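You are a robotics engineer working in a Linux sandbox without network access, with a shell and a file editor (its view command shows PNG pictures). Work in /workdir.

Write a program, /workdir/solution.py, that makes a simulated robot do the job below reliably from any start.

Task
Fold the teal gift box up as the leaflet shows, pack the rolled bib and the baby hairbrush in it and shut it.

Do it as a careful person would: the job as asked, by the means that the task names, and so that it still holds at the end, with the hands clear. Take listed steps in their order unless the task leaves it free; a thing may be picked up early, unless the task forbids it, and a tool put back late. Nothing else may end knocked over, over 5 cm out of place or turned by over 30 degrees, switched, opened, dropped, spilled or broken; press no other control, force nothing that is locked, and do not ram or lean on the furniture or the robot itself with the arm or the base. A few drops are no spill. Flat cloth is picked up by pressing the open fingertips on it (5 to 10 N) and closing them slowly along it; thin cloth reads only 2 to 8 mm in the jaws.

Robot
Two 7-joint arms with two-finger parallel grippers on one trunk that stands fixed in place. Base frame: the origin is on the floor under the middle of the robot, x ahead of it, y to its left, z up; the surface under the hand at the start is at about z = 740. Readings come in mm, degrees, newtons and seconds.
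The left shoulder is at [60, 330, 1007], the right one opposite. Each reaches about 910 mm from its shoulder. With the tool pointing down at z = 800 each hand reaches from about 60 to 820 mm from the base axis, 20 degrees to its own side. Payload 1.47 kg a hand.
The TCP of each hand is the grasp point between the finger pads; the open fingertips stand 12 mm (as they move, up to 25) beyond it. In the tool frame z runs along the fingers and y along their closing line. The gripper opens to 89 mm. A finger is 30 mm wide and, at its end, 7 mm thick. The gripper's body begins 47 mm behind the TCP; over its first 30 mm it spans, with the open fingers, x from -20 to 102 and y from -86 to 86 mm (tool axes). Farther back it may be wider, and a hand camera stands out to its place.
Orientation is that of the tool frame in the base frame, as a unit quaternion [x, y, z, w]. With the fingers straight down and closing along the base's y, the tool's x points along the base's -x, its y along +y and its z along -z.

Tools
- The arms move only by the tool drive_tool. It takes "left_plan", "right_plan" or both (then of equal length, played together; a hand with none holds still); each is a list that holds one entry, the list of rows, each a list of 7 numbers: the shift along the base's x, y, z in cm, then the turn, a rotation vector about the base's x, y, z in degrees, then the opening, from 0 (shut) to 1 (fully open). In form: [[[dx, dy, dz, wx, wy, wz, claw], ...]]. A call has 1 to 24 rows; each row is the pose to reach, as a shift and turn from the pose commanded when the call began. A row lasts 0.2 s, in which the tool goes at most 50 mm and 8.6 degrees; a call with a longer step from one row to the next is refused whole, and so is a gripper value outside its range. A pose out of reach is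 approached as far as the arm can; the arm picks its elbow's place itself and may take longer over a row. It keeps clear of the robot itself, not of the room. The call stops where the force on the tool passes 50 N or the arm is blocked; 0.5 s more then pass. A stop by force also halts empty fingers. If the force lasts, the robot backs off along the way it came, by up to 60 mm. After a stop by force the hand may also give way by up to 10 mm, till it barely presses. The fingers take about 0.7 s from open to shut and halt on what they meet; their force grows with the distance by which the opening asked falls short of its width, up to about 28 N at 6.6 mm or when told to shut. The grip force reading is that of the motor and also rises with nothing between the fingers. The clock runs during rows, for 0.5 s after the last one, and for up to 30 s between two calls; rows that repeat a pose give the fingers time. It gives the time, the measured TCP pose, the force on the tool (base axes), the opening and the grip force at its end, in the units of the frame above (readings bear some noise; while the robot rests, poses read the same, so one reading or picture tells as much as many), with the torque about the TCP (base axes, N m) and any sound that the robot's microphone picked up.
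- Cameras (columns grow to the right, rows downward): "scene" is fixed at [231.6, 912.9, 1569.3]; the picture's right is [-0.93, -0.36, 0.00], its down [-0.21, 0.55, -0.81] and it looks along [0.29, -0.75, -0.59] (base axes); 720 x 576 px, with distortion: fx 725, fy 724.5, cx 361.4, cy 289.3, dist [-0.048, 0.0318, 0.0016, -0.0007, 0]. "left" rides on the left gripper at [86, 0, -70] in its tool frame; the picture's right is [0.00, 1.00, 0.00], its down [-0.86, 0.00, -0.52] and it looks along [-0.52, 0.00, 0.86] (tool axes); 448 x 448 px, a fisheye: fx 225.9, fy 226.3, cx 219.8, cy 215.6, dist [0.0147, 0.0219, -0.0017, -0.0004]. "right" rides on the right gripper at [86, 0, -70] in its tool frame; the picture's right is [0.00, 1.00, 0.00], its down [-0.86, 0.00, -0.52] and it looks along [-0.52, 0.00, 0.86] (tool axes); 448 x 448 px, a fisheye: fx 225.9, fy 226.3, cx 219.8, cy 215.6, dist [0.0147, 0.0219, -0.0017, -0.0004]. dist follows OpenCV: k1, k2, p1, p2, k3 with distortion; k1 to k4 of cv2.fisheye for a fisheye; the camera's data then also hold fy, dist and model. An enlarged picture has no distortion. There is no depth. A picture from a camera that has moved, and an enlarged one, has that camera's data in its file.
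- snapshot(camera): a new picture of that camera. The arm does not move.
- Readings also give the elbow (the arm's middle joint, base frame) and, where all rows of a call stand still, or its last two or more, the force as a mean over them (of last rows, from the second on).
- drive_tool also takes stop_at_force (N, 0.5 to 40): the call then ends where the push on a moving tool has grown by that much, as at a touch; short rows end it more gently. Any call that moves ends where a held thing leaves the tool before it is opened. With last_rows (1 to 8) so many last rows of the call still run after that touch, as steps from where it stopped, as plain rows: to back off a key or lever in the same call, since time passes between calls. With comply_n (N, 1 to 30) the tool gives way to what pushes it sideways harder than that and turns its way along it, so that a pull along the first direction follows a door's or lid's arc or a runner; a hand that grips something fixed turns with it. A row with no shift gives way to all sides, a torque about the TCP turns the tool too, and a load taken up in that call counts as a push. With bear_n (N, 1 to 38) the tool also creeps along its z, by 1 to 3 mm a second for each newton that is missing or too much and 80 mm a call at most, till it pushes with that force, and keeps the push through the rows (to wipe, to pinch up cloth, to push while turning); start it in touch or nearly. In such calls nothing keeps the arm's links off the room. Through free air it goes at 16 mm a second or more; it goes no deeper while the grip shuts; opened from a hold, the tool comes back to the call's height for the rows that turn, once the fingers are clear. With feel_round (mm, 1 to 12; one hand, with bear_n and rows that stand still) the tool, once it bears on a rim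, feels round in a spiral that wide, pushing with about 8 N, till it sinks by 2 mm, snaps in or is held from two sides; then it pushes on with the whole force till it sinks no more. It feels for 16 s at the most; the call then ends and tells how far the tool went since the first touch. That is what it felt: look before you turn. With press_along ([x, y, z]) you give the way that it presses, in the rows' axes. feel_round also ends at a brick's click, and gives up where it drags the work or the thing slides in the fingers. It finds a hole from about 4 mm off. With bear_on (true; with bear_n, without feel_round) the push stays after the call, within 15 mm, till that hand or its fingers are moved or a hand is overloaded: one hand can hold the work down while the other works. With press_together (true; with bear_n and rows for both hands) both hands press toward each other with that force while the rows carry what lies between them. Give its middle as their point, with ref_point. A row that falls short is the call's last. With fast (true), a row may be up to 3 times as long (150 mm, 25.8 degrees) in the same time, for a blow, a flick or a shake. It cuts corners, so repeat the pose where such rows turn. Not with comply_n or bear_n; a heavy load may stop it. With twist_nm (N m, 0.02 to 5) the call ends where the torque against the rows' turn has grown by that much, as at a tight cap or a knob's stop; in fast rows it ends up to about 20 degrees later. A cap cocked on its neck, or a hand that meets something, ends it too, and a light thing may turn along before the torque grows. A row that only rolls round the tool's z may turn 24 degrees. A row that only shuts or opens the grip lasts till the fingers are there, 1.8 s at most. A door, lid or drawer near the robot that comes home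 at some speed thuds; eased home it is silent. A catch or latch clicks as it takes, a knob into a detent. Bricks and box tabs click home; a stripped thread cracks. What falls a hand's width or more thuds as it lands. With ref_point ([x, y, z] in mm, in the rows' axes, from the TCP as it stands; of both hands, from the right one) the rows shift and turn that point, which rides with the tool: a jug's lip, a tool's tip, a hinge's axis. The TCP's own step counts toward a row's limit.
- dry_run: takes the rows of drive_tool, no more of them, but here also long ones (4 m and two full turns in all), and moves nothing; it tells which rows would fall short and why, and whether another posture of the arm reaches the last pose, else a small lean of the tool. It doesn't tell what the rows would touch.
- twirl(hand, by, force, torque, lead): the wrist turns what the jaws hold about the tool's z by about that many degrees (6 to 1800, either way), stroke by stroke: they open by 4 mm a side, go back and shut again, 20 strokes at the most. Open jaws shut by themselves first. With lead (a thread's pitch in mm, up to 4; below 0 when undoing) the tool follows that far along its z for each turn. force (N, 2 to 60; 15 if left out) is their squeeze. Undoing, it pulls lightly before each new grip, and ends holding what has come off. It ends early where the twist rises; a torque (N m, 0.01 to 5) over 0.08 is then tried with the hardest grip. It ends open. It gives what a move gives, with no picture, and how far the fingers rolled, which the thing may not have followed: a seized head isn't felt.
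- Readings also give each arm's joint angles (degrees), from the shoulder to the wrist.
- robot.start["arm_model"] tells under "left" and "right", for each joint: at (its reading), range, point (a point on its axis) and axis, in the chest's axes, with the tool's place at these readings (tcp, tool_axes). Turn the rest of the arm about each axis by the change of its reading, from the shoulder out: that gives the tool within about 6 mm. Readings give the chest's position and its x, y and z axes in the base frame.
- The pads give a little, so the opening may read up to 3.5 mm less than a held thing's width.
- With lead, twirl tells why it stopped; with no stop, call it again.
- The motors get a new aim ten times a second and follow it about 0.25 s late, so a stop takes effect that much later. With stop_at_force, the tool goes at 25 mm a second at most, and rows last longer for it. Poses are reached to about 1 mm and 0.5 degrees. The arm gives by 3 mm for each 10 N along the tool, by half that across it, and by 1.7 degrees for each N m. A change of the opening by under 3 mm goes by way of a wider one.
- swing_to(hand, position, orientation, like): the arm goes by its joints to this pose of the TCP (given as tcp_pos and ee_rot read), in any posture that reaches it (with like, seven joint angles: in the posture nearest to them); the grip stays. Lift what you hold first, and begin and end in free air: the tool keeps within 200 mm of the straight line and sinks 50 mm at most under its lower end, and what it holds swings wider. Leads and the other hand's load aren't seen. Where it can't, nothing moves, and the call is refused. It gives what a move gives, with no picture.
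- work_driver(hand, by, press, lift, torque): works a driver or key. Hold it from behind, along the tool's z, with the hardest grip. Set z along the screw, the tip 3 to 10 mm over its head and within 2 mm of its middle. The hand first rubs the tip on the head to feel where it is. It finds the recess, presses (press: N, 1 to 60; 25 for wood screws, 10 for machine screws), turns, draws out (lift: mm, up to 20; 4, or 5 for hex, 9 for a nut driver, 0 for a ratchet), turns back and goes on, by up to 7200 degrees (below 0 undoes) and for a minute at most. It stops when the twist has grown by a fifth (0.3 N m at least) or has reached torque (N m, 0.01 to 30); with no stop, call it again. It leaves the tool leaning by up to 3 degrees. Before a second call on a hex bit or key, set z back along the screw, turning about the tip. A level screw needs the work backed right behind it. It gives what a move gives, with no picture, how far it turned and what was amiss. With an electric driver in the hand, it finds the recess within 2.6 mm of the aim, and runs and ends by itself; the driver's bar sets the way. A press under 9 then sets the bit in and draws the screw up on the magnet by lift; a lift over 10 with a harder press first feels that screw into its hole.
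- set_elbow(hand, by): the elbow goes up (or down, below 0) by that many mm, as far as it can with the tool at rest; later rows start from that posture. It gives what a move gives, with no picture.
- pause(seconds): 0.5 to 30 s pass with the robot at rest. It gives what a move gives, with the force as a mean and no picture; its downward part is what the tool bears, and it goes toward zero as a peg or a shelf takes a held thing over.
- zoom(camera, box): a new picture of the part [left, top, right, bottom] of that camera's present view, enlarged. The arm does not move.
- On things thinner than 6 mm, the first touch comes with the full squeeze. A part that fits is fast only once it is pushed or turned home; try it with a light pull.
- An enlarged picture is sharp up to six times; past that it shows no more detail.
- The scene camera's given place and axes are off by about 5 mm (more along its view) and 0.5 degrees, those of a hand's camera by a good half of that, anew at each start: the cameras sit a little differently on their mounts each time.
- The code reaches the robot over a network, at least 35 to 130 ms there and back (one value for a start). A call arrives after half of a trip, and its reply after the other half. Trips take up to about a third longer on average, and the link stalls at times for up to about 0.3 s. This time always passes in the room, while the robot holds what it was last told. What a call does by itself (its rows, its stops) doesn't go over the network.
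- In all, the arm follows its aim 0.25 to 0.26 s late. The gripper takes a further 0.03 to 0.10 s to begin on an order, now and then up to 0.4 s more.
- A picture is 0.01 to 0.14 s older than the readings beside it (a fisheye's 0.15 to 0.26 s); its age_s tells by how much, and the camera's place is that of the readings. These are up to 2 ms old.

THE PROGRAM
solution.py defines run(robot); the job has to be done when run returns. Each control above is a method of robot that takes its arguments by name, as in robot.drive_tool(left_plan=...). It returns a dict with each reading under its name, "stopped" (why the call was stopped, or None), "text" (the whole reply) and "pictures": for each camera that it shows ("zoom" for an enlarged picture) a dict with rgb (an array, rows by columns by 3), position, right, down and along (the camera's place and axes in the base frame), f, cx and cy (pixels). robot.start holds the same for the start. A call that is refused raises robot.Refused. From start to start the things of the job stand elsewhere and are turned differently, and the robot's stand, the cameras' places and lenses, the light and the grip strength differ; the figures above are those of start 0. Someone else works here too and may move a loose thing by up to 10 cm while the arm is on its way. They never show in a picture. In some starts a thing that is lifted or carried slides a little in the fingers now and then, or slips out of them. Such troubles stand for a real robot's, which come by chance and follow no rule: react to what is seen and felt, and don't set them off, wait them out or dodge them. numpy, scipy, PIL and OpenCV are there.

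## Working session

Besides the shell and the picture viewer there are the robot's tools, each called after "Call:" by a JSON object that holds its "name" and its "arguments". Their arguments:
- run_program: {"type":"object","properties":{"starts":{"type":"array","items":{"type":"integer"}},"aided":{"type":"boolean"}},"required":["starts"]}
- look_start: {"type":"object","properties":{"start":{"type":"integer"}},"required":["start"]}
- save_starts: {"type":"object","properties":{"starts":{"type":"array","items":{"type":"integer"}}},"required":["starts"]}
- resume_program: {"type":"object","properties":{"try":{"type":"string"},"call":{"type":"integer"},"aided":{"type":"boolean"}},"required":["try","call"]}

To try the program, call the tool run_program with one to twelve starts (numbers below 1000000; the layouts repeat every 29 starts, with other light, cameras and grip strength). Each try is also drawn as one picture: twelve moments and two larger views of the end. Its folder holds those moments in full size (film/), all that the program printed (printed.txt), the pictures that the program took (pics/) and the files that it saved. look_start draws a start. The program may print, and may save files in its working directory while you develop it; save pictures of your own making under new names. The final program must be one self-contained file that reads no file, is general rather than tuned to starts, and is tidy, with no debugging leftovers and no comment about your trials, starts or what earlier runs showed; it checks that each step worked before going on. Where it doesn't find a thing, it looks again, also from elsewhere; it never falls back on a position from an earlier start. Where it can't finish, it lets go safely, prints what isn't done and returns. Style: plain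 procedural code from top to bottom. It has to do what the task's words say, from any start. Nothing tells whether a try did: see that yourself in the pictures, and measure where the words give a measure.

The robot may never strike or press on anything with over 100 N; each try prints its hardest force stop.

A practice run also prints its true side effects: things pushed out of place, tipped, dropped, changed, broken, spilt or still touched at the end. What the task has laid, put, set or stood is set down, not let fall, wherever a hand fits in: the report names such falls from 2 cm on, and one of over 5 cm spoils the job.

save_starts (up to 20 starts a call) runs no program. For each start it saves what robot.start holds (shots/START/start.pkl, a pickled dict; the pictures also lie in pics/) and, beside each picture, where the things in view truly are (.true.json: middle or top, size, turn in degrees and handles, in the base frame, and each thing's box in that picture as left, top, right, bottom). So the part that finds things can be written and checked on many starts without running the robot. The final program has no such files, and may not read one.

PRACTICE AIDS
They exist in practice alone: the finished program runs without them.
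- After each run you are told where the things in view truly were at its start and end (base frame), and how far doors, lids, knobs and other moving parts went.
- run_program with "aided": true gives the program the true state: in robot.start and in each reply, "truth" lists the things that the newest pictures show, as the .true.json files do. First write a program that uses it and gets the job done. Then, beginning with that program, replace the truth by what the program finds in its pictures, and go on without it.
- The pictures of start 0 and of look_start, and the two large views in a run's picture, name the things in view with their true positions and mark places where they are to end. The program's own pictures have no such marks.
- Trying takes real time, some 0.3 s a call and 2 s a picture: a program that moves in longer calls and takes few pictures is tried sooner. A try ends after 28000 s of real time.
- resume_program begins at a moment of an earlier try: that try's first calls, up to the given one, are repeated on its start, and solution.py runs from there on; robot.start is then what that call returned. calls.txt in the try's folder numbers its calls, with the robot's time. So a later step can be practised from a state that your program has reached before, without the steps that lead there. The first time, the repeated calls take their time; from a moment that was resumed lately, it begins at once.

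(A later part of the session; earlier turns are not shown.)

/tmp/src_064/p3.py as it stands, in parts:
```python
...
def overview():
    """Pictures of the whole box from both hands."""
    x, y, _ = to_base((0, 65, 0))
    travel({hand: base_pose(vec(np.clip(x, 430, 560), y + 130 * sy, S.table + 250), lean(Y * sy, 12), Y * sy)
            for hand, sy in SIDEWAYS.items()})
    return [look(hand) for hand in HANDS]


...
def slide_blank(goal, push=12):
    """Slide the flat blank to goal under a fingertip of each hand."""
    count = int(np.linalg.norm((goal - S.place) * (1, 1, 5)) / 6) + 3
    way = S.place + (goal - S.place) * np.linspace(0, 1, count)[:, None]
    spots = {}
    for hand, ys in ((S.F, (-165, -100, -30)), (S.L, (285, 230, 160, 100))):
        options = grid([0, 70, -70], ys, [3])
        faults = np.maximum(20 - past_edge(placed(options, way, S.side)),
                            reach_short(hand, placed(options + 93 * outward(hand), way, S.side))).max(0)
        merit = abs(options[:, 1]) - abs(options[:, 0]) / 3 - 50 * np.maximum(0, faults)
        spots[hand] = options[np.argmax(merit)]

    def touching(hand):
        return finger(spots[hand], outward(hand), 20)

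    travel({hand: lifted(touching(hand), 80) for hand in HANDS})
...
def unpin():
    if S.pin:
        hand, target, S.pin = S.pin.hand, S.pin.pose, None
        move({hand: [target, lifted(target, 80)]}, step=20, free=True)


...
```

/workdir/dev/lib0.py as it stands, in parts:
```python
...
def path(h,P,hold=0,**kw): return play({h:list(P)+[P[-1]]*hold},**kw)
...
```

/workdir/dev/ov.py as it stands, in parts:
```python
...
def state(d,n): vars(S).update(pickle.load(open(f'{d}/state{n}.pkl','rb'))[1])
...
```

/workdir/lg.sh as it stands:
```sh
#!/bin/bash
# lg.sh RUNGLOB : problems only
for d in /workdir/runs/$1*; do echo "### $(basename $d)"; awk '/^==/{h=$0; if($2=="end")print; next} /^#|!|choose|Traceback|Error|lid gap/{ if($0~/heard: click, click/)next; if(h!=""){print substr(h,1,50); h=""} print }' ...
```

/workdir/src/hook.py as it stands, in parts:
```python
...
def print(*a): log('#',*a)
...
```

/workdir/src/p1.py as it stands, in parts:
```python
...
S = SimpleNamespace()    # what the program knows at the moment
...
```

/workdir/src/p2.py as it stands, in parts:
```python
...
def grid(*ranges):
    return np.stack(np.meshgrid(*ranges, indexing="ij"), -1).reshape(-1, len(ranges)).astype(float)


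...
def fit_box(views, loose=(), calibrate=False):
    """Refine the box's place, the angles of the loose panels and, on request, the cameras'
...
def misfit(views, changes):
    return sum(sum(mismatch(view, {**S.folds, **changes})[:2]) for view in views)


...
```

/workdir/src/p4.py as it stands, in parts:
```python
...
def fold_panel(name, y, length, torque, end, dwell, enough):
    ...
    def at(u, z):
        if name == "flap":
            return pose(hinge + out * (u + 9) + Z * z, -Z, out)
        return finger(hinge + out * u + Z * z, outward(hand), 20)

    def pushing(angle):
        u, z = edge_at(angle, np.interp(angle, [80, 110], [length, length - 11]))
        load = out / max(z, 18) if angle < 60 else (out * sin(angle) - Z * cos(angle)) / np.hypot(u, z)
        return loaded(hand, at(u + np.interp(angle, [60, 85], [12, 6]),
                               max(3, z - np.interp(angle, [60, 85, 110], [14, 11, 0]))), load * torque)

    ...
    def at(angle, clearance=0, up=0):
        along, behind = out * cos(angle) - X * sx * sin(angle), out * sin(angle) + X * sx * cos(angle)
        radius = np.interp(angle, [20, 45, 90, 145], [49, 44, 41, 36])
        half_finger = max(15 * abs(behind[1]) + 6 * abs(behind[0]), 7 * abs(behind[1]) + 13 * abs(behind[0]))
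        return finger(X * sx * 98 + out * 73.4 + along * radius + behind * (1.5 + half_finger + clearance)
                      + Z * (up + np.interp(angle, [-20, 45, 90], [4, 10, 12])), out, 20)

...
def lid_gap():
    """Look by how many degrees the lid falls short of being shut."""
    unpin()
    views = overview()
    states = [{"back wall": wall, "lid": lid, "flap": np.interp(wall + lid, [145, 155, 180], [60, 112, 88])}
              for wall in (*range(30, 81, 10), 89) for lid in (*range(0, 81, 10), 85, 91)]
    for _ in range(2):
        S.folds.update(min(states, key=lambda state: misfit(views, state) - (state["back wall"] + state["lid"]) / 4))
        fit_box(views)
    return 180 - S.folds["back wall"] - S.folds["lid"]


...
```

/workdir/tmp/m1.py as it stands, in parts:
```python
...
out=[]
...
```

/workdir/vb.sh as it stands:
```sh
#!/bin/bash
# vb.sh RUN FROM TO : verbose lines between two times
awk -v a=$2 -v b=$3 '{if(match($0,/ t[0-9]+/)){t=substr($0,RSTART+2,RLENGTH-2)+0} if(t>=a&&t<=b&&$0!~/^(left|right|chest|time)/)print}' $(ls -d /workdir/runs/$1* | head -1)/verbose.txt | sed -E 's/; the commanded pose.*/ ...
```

```bash
cd /workdir; cp -r src /tmp/src_069; ./lg.sh 069 | grep -v -E 'choose|lid gap|^== (1|18|end) |folded, packed'; for d in runs/069*; do echo "$(basename $d) $(grep -E '^(tuck_lid)' $d/verbose.txt | sed -n '1,3p' | sed -E 's/.*\|F ([^|]*)\|.*\|box ([-0-9]+ [-0-9]+) 1 (y[-0-9.]+).*(lid=[0-9]+ f=[0-9]+).*/F \1 box \2 \3 \4/' | tr '\n' '|') || $(grep -E '^(shut_lid)' $d/verbose.txt | tail -3 | head -2| sed -E 's/.*\|L ([^|]*)\|box ([-0-9]+ [-0-9]+).* (bw=[0-9]+ lid=[0-9]+).*/L \1 box \2 \3/' | tr '\n' '|')"; done; grep -h -B1 "lid gap" runs/069*/log.txt | grep see | cut -c1-120
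```

```text
### 069_start0
### 069_start1
### 069_start12
   ! stopped in row 21 (left hand): the force on the tool passed its limit at 50 N (the readings are from after the stop); the commande
# Could not bring the blank and the things within reach: a hand was stopped in row 21 (left hand): the force on the tool passed its limit at 50 N (the readings are from a
### 069_start19
### 069_start2
### 069_start27
== 3 fold the near side up t122.4 |box 1 2 1 y0.3 
# Could not fold the near side up: the near side stays at only 20 degrees
### 069_start4
### 069_start5
069_start0 F 0.1 -78.5 54.0 F 1 -1 12 box -1 1 y-0.0 lid=50 f=58|F 1.3 -109.2 45.7 F -1 -0 0 box -1 -0 y-0.0 lid=48 f=58|F 0.3 -92.0 28.7 F -0 -0 -1 box -1 -0 y-0.0 lid=49 f=58| || L -0.0 39.4 55.8 F -0 1 4  box -0 -0 bw=89 lid=91|L 0.1 39.2 55.7 F -2 2 4  box -0 -0 bw=89 lid=91|
069_start1 F 1.4 -77.0 54.6 F -0 -1 16 box 0 1 y0.2 lid=50 f=58|F 0.6 -107.9 45.7 F -0 0 1 box 0 1 y0.2 lid=49 f=58|F 1.6 -91.6 26.8 F -0 -0 0 box 0 1 y0.2 lid=50 f=58| || L -0.4 39.5 55.7 F -2 2 6  box 2 0 bw=89 lid=91|L -0.4 39.5 55.6 F -1 1 6  box 2 0 bw=89 lid=91|
069_start12 F 0.2 -79.4 54.3 F -2 -1 18 box -1 -1 y0.1 lid=48 f=57|F -0.6 -110.1 43.4 F -0 -0 1 box 0 -3 y0.1 lid=46 f=57|F 0.2 -94.7 27.6 F 0 -3 1 box 0 -3 y0.1 lid=46 f=57| || L 0.8 39.6 56.1 F -1 1 4  box 0 -1 bw=89 lid=91|L 0.8 39.7 55.9 F -1 1 6  box 0 -1 bw=89 lid=91|
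069_start19 F -1.2 -82.0 52.7 F -0 -1 10 box 0 1 y-0.5 lid=48 f=57|F 1.9 -110.0 47.6 F 0 0 -0 box 0 1 y-0.5 lid=48 f=57|F 0.2 -93.8 31.5 F -0 0 -1 box 1 -0 y-0.5 lid=48 f=57| || L -1.7 37.0 56.2 F 0 1 2  box 1 -2 bw=90 lid=90|L -1.7 37.0 56.1 F -0 0 3  box 1 -2 bw=90 lid=90|
069_start2 F -0.1 -77.9 53.9 F 1 1 14 box 1 2 y0.3 lid=48 f=60|F -0.7 -109.4 46.0 F 1 0 1 box 1 -7 y0.3 lid=41 f=60|F -0.3 -94.6 29.9 F 0 -4 1 box 0 -2 y0.3 lid=45 f=60| || L 0.4 40.3 56.0 F -1 0 4  box 4 -1 bw=88 lid=92|L 0.5 39.9 55.7 F -1 1 5  box 4 -1 bw=88 lid=92|
069_start27 F -0.9 -78.3 54.3 F -2 -2 20 box -0 0 y0.3 lid=51 f=57|F -0.6 -108.5 44.2 F -0 -0 0 box 0 -1 y0.3 lid=50 f=57|F 0.2 -92.7 27.2 F -0 -0 0 box 0 -1 y0.3 lid=50 f=57| || L -1.1 37.3 55.9 F 1 -0 4  box 2 -0 bw=88 lid=92|L -1.1 37.2 55.6 F -0 0 6  box 2 -0 bw=88 lid=92|
069_start4 F -1.5 -81.7 52.7 F 0 0 13 box -0 0 y-0.0 lid=48 f=58|F 0.2 -111.0 47.6 F 0 -0 0 box -0 0 y-0.0 lid=48 f=58|F 0.5 -91.7 30.4 F 0 -0 -1 box -0 0 y-0.0 lid=48 f=58| || L -1.1 40.3 55.8 F -1 1 4  box -1 -1 bw=88 lid=92|L -1.0 40.1 55.6 F -1 1 4  box -0 -1 bw=88 lid=92|
069_start5 F 0.1 -78.7 54.2 F 1 -1 16 box -1 0 y-0.1 lid=48 f=59|F -0.5 -108.2 44.4 F -0 -0 -0 box -1 -1 y-0.1 lid=47 f=59|F 0.2 -92.4 28.6 F 0 -2 0 box -1 -1 y-0.1 lid=48 f=59| || L -0.1 39.5 56.0 F -1 0 3  box 0 1 bw=88 lid=91|L -0.1 39.5 55.8 F -1 1 4  box 0 1 bw=88 lid=91|
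  see(lid_gap) t584 [ 553.5 -125.9   -0.1] n556 mis 0/1836 0/1630 err 0.5 3.1 y-0.1 
  see(lid_gap) t648 [ 554.1 -129.1   -0.7] n292 mis 0/838 0/1331 err 0.1 -0.1 y-0.7 
  see(lid_gap) t638 [567.1 -33.5   1.7] n604 mis 5/1852 1/1632 err 1.3 5.5 y-0.3 
  see(lid_gap) t706 [568.  -37.6   2.2] n394 mis 0/833 0/1403 err -0.0 0.4 y0.2 
  see(lid_gap) t621 [516.5 -14.4   5. ] n584 mis 1/1743 1/1728 err 1.0 5.5 y-0.0 
  see(lid_gap) t688 [516.4 -18.    4.7] n376 mis 0/803 0/1448 err 0.4 1.0 y-0.3 
  see(lid_gap) t585 [564.4   4.1  -4.4] n554 mis 4/1858 1/1630 err 0.0 5.1 y0.6 
  see(lid_gap) t648 [563.1  -3.9  -4.3] n328 mis 0/811 0/1307 err -0.8 -0.9 y0.7 
  see(lid_gap) t583 [ 567.  -180.3    2.7] n712 mis 0/1777 1/1669 err 0.1 2.7 y-0.3 
  see(lid_gap) t647 [ 569.7 -185.     2.5] n394 mis 0/795 0/1365 err -0.3 -1.0 y0.5 
  see(lid_gap) t662 [557.6  59.   -9.3] n492 mis 6/1742 0/1603 err -0.7 8.0 y-0.3 
  see(lid_gap) t728 [558.2  52.1  -9.3] n390 mis 0/786 0/1370 err -0.9 0.9 y-0.3 
  see(lid_gap) t631 [566.2  -4.4  -6.1] n586 mis 2/1855 0/1727 err -0.4 5.6 y-0.1 
  see(lid_gap) t698 [565.8  -9.9  -6. ] n384 mis 0/826 0/1378 err -0.3 1.1 y0.0 
  see(lid_gap) t686 [572.7 -54.3   1.1] n436 mis 0/1730 0/1597 err -0.3 4.7 y0.1 
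  see(lid_gap) t750 [574.2 -58.2   0.5] n316 mis 0/784 0/1375 err 0.2 -0.2 y-0.5 
```

```bash
cd /workdir; head -30 runs/069_start12/log.txt | cut -c1-200; ./vb.sh 069_start12 22 50 170; grep -E "t(3[0-9]|4[0-9]) " runs/069_start12/joints.txt | cut -c1-250
```

```text
== 0 find the blank, the bib and the hairbrush t0.0 |box 503 -10 1 y37.0 t0 
  see(survey) t15 [503.7  -9.   37. ] n2080 mis 0/3132 0/2961 0/2992 0/2999 err 1.2 0.4 y-0.0 
  see(survey) t15 [503.7  -9.   37. ] n2080 mis 0/3132 0/2961 0/2992 0/2999 err 1.2 0.4 y-0.0 
  find bib [466.  365.4   2.6] 0.95 err [-1.   1.4] -1
  find brush [ 620.1 -309.    28.6] 0.95 err [-1.9  0. ] -0
== 1 bring the blank and the things within reach t14.6 |box -1 -0 1 y0.0 t0 
  see(arrange) t26 [503.   -9.7  37. ] n1218 mis 0/3609 0/3910 err 0.2 0.2 y-0.0 
  find bib [ 540.7 -386.3  292.6] 0.20 err [  73.7 -750.3] -71
  find brush [ 618.1 -293.2   25.9] 0.50 err [-3.9 15.8] -3
  choose [508. -20.   0.] [] edge 333.0 0.005 1407
  see(slide_blank) t28 [502.7  -9.2  37.1] n718 mis 0/3237 0/3704 err 0.3 0.8 y0.1 
   ! stopped in row 21 (left hand): the force on the tool passed its limit at 50 N (the readings are from after the stop); the commande
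# Could not bring the blank and the things within reach: a hand was stopped in row 21 (left hand): the force on the tool passed its limit at 50 N (the readings are from after the stop); the commanded 
  see(arrange) t44 [507.9 -17.7   1. ] n156 mis 583/3830 312/4063 err 0.9 0.3 y-18.0 
  see(arrange) t44 [506.8 -17.2  18.8] n1324 mis 0/3686 0/4044 err 0.0 0.9 y-0.2 
  find bib [437.7 331.4 130.3] 0.32 err [-29.3 -32.6] -54
  find brush [ 631.1 -286.9   26.9] 0.35 err [ 9.1 22.1] -2
  choose [508. -20.   0.] [] edge 333.0 0.005 1407
  see(slide_blank) t47 [506.6 -17.5  18.9] n798 mis 0/3466 0/3647 err -0.2 0.6 y-0.1 
  see(arrange) t57 [514.4 -20.7   5.1] n1572 mis 0/3742 0/4107 err 0.5 1.3 y0.1 
  find bib [437.7 331.1 309.5] 0.34 err [-29.3 -32.9] -54
  find brush [ 631.  -286.8   28.7] 0.35 err [ 9.  22.2] -0
  choose [514.4 -20.7   5.1] [] edge 333.0 0.005 1407
== 2 fold the far side up t57.3 |box -1 -1 2 y-0.1 t0 
  see(pin) t64 [514.4 -20.9   5. ] n806 mis 0/4415 err 0.5 1.0 y-0.0 
  see(pin) t68 [514.9 -21.3   4.9] n782 mis 1/3912 err -0.0 0.7 y-0.1 
  see(fold_panel) t100 [514.2 -20.9   5. ] n630 mis 0/3659 err 0.3 1.0 y-0.0 fs=83/83
== 3 fold the near side up t100.4 |box -0 -1 1 y0.0 t0 fs=83
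  see(fold_panel) t132 [514.6 -21.3   5.2] n452 mis 1/3411 err -0.3 0.7 y0.2 fs=83/83 ns=84/84
== 4 turn the far front ear in t132.5 |box 0 -1 1 y-0.2 t0 ns=84 nfe=-6 nbe=-6 fs=83
overview:745 t22|F -75.7 -194.5 260.4 F -0 -1 -0|L 78.6 169.2 250.6 F 0 0 -1 |box -1 -0 1 y0.0 t0 
overview:745 t26|F -78.1 -38.9 249.1 F 0 0 0|L 78.6 169.0 250.6 F -1 -0 0 |box -1 -0 1 y0.0 t0 
  see(arrange) t26 [503.   -9.7  37. ] n1218 mis 0/3609 0/3910 err 0.2 0.2 y-0.0 
  find bib [ 540.7 -386.3  292.6] 0.20 err [  73.7 -750.3] -71
  find brush [ 618.1 -293.2   25.9] 0.50 err [-3.9 15.8] -3
  choose [508. -20.   0.] [] edge 333.0 0.005 1407
slide_blank:932 t28|F -0.5 -163.8 87.9 F 0 1 -1|L 69.9 285.7 87.3 F -0 -0 -0 |box -0 -0 1 y0.0 t0 
  see(slide_blank) t28 [502.7  -9.2  37.1] n718 mis 0/3237 0/3704 err 0.3 0.8 y0.1 
slide_blank:936 t30|F 0.1 -166.2 12.4 F -0 0 0|L 69.5 284.4 12.9 F 0 -0 1 |box -0 -1 1 y-0.1 t0 
slide_blank:937 t32|F 0.5 -164.7 7.6 F 3 -1 9|L 69.9 285.5 7.5 F -0 2 18 |box -0 -1 2 y-0.1 t0 
   ! stopped in row 21 (left hand): the force on the tool passed its limit at 50 N (the readings are from after the stop); the commande
slide_blank:945 t36|F 42.5 -155.6 8.3 F -0 0 1|L -10.4 298.2 5.0 F -1 0 4 |box -1 2 1 y19.0 t0 
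# Could not bring the blank and the things within reach: a hand was stopped in row 21 (left hand): the force on the tool passed its limit at 50 N (the readings are from a
back_off:1442 t39|F 41.5 -171.7 226.1 F -0 -1 0|L -10.4 298.4 5.1 F 0 0 -0 |box -1 2 1 y19.0 t0 
back_off:1442 t42|F 41.5 -171.6 226.0 F -0 0 1|L -10.7 298.5 227.0 F -1 0 0 |box -1 2 1 y19.0 t0 
overview:745 t44|F 1.0 -64.4 250.8 F -0 0 0|L 0.3 194.8 250.5 F 0 0 1 |box -1 2 1 y19.0 t0 
  see(arrange) t44 [507.9 -17.7   1. ] n156 mis 583/3830 312/4063 err 0.9 0.3 y-18.0 
  see(arrange) t44 [506.8 -17.2  18.8] n1324 mis 0/3686 0/4044 err 0.0 0.9 y-0.2 
  find bib [437.7 331.4 130.3] 0.32 err [-29.3 -32.6] -54
  find brush [ 631.1 -286.9   26.9] 0.35 err [ 9.1 22.1] -2
  choose [508. -20.   0.] [] edge 333.0 0.005 1407
slide_blank:932 t47|F -0.8 -165.4 87.3 F 0 -1 -1|L -1.4 286.3 87.2 F 0 0 -1 |box -0 -1 1 y0.2 t0 
  see(slide_blank) t47 [506.6 -17.5  18.9] n798 mis 0/3466 0/3647 err -0.2 0.6 y-0.1 
slide_blank:936 t48|F 0.6 -165.2 11.8 F 1 0 -1|L 1.3 284.7 12.4 F 1 -0 -0 |box 0 -1 1 y0.1 t0 
slide_blank:937 t50|F -0.1 -164.4 7.8 F 2 0 8|L 0.4 284.9 7.6 F -2 2 13 |box 0 -1 1 y0.1 t0 
slide_blank:936 t30 n 4 l [ 33  -5 -20 163  62  13  80] el [  90  333 1303] aim-meas [-0.1  0.7 -0.2] r [14 41 -2 91 22 59 52] el [ 285 -277 1196] aim-meas [-0.8  0.8  0.3]
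slide_blank:937 t32 n 4 l [ 34  -3 -20 163  68  12  76] el [  94  324 1301] aim-meas [-2.6  0.3 -5.3] r [14 40 -2 93 23 57 51] el [ 285 -279 1197] aim-meas [-3.7 -1.4 -8. ]
slide_blank:945 t36 n 24 l [ 26  16 -25 136  52  33  63] el [ 183  293 1273] aim-meas [0. 0. 0.] r [ 13  27  -3 117  33  42  59] el [ 233 -292 1243] aim-meas [0. 0. 0.]
back_off:1442 t39 n 10 r [ 13   8  -7 106  22  70  72] el [ 151 -315 1291] aim-meas [ 1.  -0.1  1.1]
back_off:1442 t42 n 10 l [ 26 -12 -27 128  16  59  97] el [  56  358 1302] aim-meas [ 0.4 -0.1  0.1]
overview:745 t44 n 6 l [ 32  -3 -18 114  11  67 100] el [  94  327 1300] aim-meas [-0.3  0.3 -0.5] r [ 23   2   0 108  12  65 109] el [ 119 -302 1295] aim-meas [-1.  -0.7 -0.8]
slide_blank:932 t47 n 8 l [ 30 -16 -27 156  22  32  94] el [  42  369 1304] aim-meas [ 1.6 -0.8  0.5] r [ 12  21  -2 111  26  55  64] el [ 206 -301 1262] aim-meas [0.6 0.7 0.4]
slide_blank:936 t48 n 4 l [ 39   2 -31 154  54  24  68] el [ 120  316 1300] aim-meas [-1.3 -0.1  0.4] r [ 11  29  -1 112  29  46  60] el [ 244 -296 1238] aim-meas [-0.6 -0.   0.9]
```

```bash
cd /workdir; grep -E "choose|see\(pin|see\(fold_p" runs/069_start27/log.txt | head -8 | cut -c1-150; ./vb.sh 069_start27 120 190 130 | sed -E 's/\|L [^|]*\|/|/'
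```

```text
  choose [556.  50.  -8.] ['bib'] edge 379.0 0.0 697
  choose [556.  50.  -8.] [] edge 379.0 0.0 697
  choose [556.  50.  -8.] [] edge 379.0 0.0 697
  choose [557.2  49.9  -9.1] [] edge 379.0 0.0 697
  see(pin) t85 [556.7  48.6  -9.1] n730 mis 0/4175 err -1.0 -1.5 y-0.1 
  see(pin) t90 [557.9  48.5  -9.3] n694 mis 4/3638 err 0.2 -1.5 y-0.3 
  see(fold_panel) t122 [556.   48.5  -9.3] n602 mis 4/3516 err -0.8 -1.7 y-0.3 fs=81/82
  see(fold_panel) t154 [557.   48.8  -9.2] n594 mis 4/3515 err -0.8 -1.4 y-0.2 fs=82/82 ns=20/19
fold_panel:1078 t120|F 132.6 -5.2 104.6 F 0 -0 0|box -1 1 1 y0.3 t0 fs=82
inspect:978 t122|F -0.3 -67.6 215.6 F -0 1 0|box -1 1 1 y0.3 t0 fs=82
  see(fold_panel) t122 [556.   48.5  -9.3] n602 mis 4/3516 err -0.8 -1.7 y-0.3 fs=81/82
== 3 fold the near side up t122.4 |box 1 2 1 y0.3 t0 fs=82
lift_edge:1026 t125|F -163.1 -7.6 12.3 F -1 -0 -0|box 1 2 1 y0.3 t0 fs=82
lift_edge:1028 t127|F -155.2 -5.9 5.2 F -3 0 4|box 1 2 1 y0.3 t0 fs=82
lift_edge:1030 t128|F -153.7 -6.1 5.0 F -9 -0 4|box 1 2 1 y0.3 t0 fs=82
lift_edge:1032 t130|F -153.4 -6.1 5.2 F -11 -0 1|box 1 2 1 y0.3 t0 fs=82
lift_edge:1044 t133|F -146.2 -6.2 29.3 F -10 1 0|box 2 2 1 y0.3 t0 ns=28 fs=82
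lift_edge:1044 t136|F -137.4 -6.1 41.0 F -9 1 4|box 2 2 1 y0.3 t0 ns=44 fs=82
lift_edge:1048 t137|F -171.0 -5.5 7.4 F -0 0 -0|box 2 2 1 y0.3 t0 ns=18 fs=82
fold_panel:1074 t140|F -135.6 -5.6 41.0 F -0 -0 -1|box 2 2 1 y0.3 t0 ns=19 fs=82
fold_panel:1075 t143|F -67.4 -6.6 29.7 F 0 -0 -1|box 2 2 1 y0.3 t0 ns=19 fs=82
fold_panel:1078 t152|F -133.9 -6.1 106.7 F -1 0 -1|box 2 2 1 y0.3 t0 ns=19 fs=82
inspect:978 t154|F -1.2 -68.5 218.7 F -0 0 -1|box 2 2 1 y0.3 t0 ns=19 fs=82
  see(fold_panel) t154 [557.   48.8  -9.2] n594 mis 4/3515 err -0.8 -1.4 y-0.2 fs=82/82 ns=20/19
# Could not fold the near side up: the near side stays at only 20 degrees
back_off:1426 t156|F -2.0 -68.8 218.4 F 0 0 0|box 2 2 1 y0.2 t0 ns=19 fs=82
back_off:1442 t158|F 13.0 -158.0 227.9 F -0 0 0|box 2 2 1 y0.2 t0 ns=19 fs=82
back_off:1442 t161|F 13.3 -158.2 227.9 F -0 0 0|box 2 2 1 y0.2 t0 ns=19 fs=82
pin:998 t163|F 0.4 -67.2 217.4 F 0 -1 0|box 2 2 1 y0.2 t0 ns=19 fs=82
inspect:978 t164|F 0.4 -69.0 220.2 F -1 0 1|box 2 2 1 y0.2 t0 ns=19 fs=82
  see(pin) t164 [558.   48.   -9.2] n594 mis 0/4001 err -0.7 -2.2 y-0.2 fs=81/82 ns=22/19
pin:1002 t166|F -0.7 -68.3 220.2 F 1 0 0|box 1 2 1 y0.2 t0 ns=19 fs=82
pin:1004 t168|F -1.1 -68.5 220.4 F -1 -0 0|box 1 2 1 y0.2 t0 ns=19 fs=82
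inspect:978 t169|F -1.0 -69.7 221.3 F -2 -0 0|box 1 2 1 y0.2 t0 ns=19 fs=82
  see(pin) t169 [557.2  47.6  -9.2] n570 mis 4/3440 err -1.4 -2.6 y-0.2 fs=80/82 ns=23/19
fold_panel:1073 t172|F -169.9 -5.5 9.6 F 0 1 -0|box 1 3 1 y0.2 t0 ns=19 fs=82
fold_panel:1074 t174|F -138.5 -6.2 37.1 F -5 -1 1|box 1 3 1 y0.2 t0 ns=56 fs=82
fold_panel:1075 t177|F -69.8 -7.5 31.3 F -6 -3 6|box 1 3 1 y0.2 t0 ns=140 nfe=-9 nbe=-9 fs=82
fold_panel:1078 t187|F -133.7 -9.2 105.3 F 0 0 1|box 2 3 1 y0.2 t0 ns=83 fs=82
inspect:978 t189|F 1.8 -70.1 218.2 F 0 -0 -0|box 2 3 1 y0.2 t0 ns=83 fs=82
  see(fold_panel) t189 [559.1  47.8  -9.1] n454 mis 5/3184 err -0.6 -2.3 y-0.1 fs=82/82 ns=82/83
== 4 turn the far front ear in t189.0 |box 1 2 1 y0.1 t0 ns=83 fs=82
```

```bash
cd /workdir; cat > /tmp/sub.py <<'E'
def sub(f,a,b):
    f='/workdir/src/'+f
    s=open(f).read(); assert s.count(a)==1,(f,a,s.count(a)); open(f,'w').write(s.replace(a,b))
E
python3 - <<'E'
import sys; sys.path.insert(0,'/tmp')
from sub import sub
sub('p3.py','''    for hand, ys in ((S.F, (-165, -100, -30)), (S.L, (285, 230, 160, 100))):
        options = grid([0, 70, -70], ys, [3])
''','''    for hand, end, ys in ((S.F, -158, (-100, -30)), (S.L, 285, (225, 160, 100))):
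        options = np.r_[[(0, end, 3)], grid([0, 65, -65], ys, [3])]
''')
sub('p4.py','''at(u + np.interp(angle, [60, 85], [12, 6]),''','''at(u + np.interp(angle, [30, 60, 85], [9, 12, 6]),''')
sub('p4.py','''    unpin()
    views = overview()
    states = [{"back wall": wall, "lid": lid, "flap": np.interp(wall + lid, [145, 155, 180], [60, 112, 88])}
              for wall in (*range(30, 81, 10), 89) for lid in (*range(0, 81, 10), 85, 91)]
    for _ in range(2):
        S.folds.update(min(states, key=lambda state: misfit(views, state) - (state["back wall"] + state["lid"]) / 4))
        fit_box(views)
    return''','''    def cost(state):
        return misfit(views, state) - (state["back wall"] + state["lid"]) / 4

    unpin()
    views = overview()
    states = [{"back wall": wall, "lid": lid, "flap": np.interp(wall + lid, [145, 155, 180], [60, 112, 88])}
              for wall in (*range(30, 81, 10), 89) for lid in (*range(0, 81, 10), 85, 91)]
    S.folds.update(min(states, key=cost))
    fit_box(views, ["back wall", "lid", "flap"])
    S.folds.update(min(states, key=cost))
    return''')
E
cat > fp.sh <<'E'
#!/bin/bash
# fp.sh RUNGLOB : rest angle after lift -> angle after the first pushing stroke, per panel
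for d in /workdir/runs/$1*; do python3 - $d <<'P'
import re,sys
key={2:'fs',3:'ns',10:'f',11:'fw',12:'nw'};out=[];step=None;prev=None
for l in open(sys.argv[1]+'/verbose.txt'):
    m=re.match(r'== (\d+)',l)
    if m: step=int(m[1])
    if step in key and re.match('lift_edge|fold_panel',l):
        v=re.findall(r' %s=(-?\d+)'%key[step],l); v=v[-1] if v else '0'
        if l.startswith('fold_panel') and prev and prev[0].startswith('lift_edge'): out.append('%s %s>%s'%(key[step],prev[1],v))
        prev=(l,v)
print(sys.argv[1].split('/')[-1],*out,sep=' | ')
P
done
E
chmod +x fp.sh; ./fp.sh 069; ./fp.sh 068; ./b.sh
```

```text
069_start0 | fs 20>62 | ns 21>60 | f 21>52 | fw 19>58 | nw 21>58
069_start1 | fs 20>61 | ns 19>62 | f 22>51 | fw 20>61 | nw 21>52
069_start12 | fs 20>61 | ns 19>62 | f 22>47 | fw 20>60 | nw 21>58
069_start19 | fs 18>44 | ns 19>60 | f 20>48 | fw 20>58 | nw 20>56
069_start2 | fs 20>62 | ns 19>60 | f 20>54 | fw 19>62 | nw 18>43
069_start27 | fs 20>59 | ns 18>19 | f 21>51 | fw 19>42 | nw 20>40
069_start4 | fs 20>62 | ns 21>60 | f 22>49 | fw 21>60 | nw 20>58
069_start5 | fs 20>60 | ns 21>58 | f 20>50 | fw 20>61 | nw 20>55
068_start18 | fs 21>62 | ns 17>42 | f 19>50 | fw 19>61 | nw 18>46
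068_start19 | fs 18>46 | ns 19>60 | f 22>51 | fw 20>60 | nw 19>37
068_start22 | fs 20>60 | ns 20>60 | f 22>52 | fw 20>63 | nw 20>42
068_start23 | fs 20>63 | ns 20>57 | f 21>52 | fw 19>60 | nw 19>52
068_start25 | fs 19>58 | ns 21>61 | f 21>51 | fw 20>61 | nw 19>58
068_start26 | fs 18>58 | ns 18>58 | f 21>51 | fw 20>62 | nw 22>62
068_start28 | fs 19>61 | ns 19>60 | f 22>51 | fw 19>60 | nw 18>48
068_start3 | fs 19>61 | ns 18>61 | f 21>51 | fw 19>57 | nw 19>54
04:03:05
```

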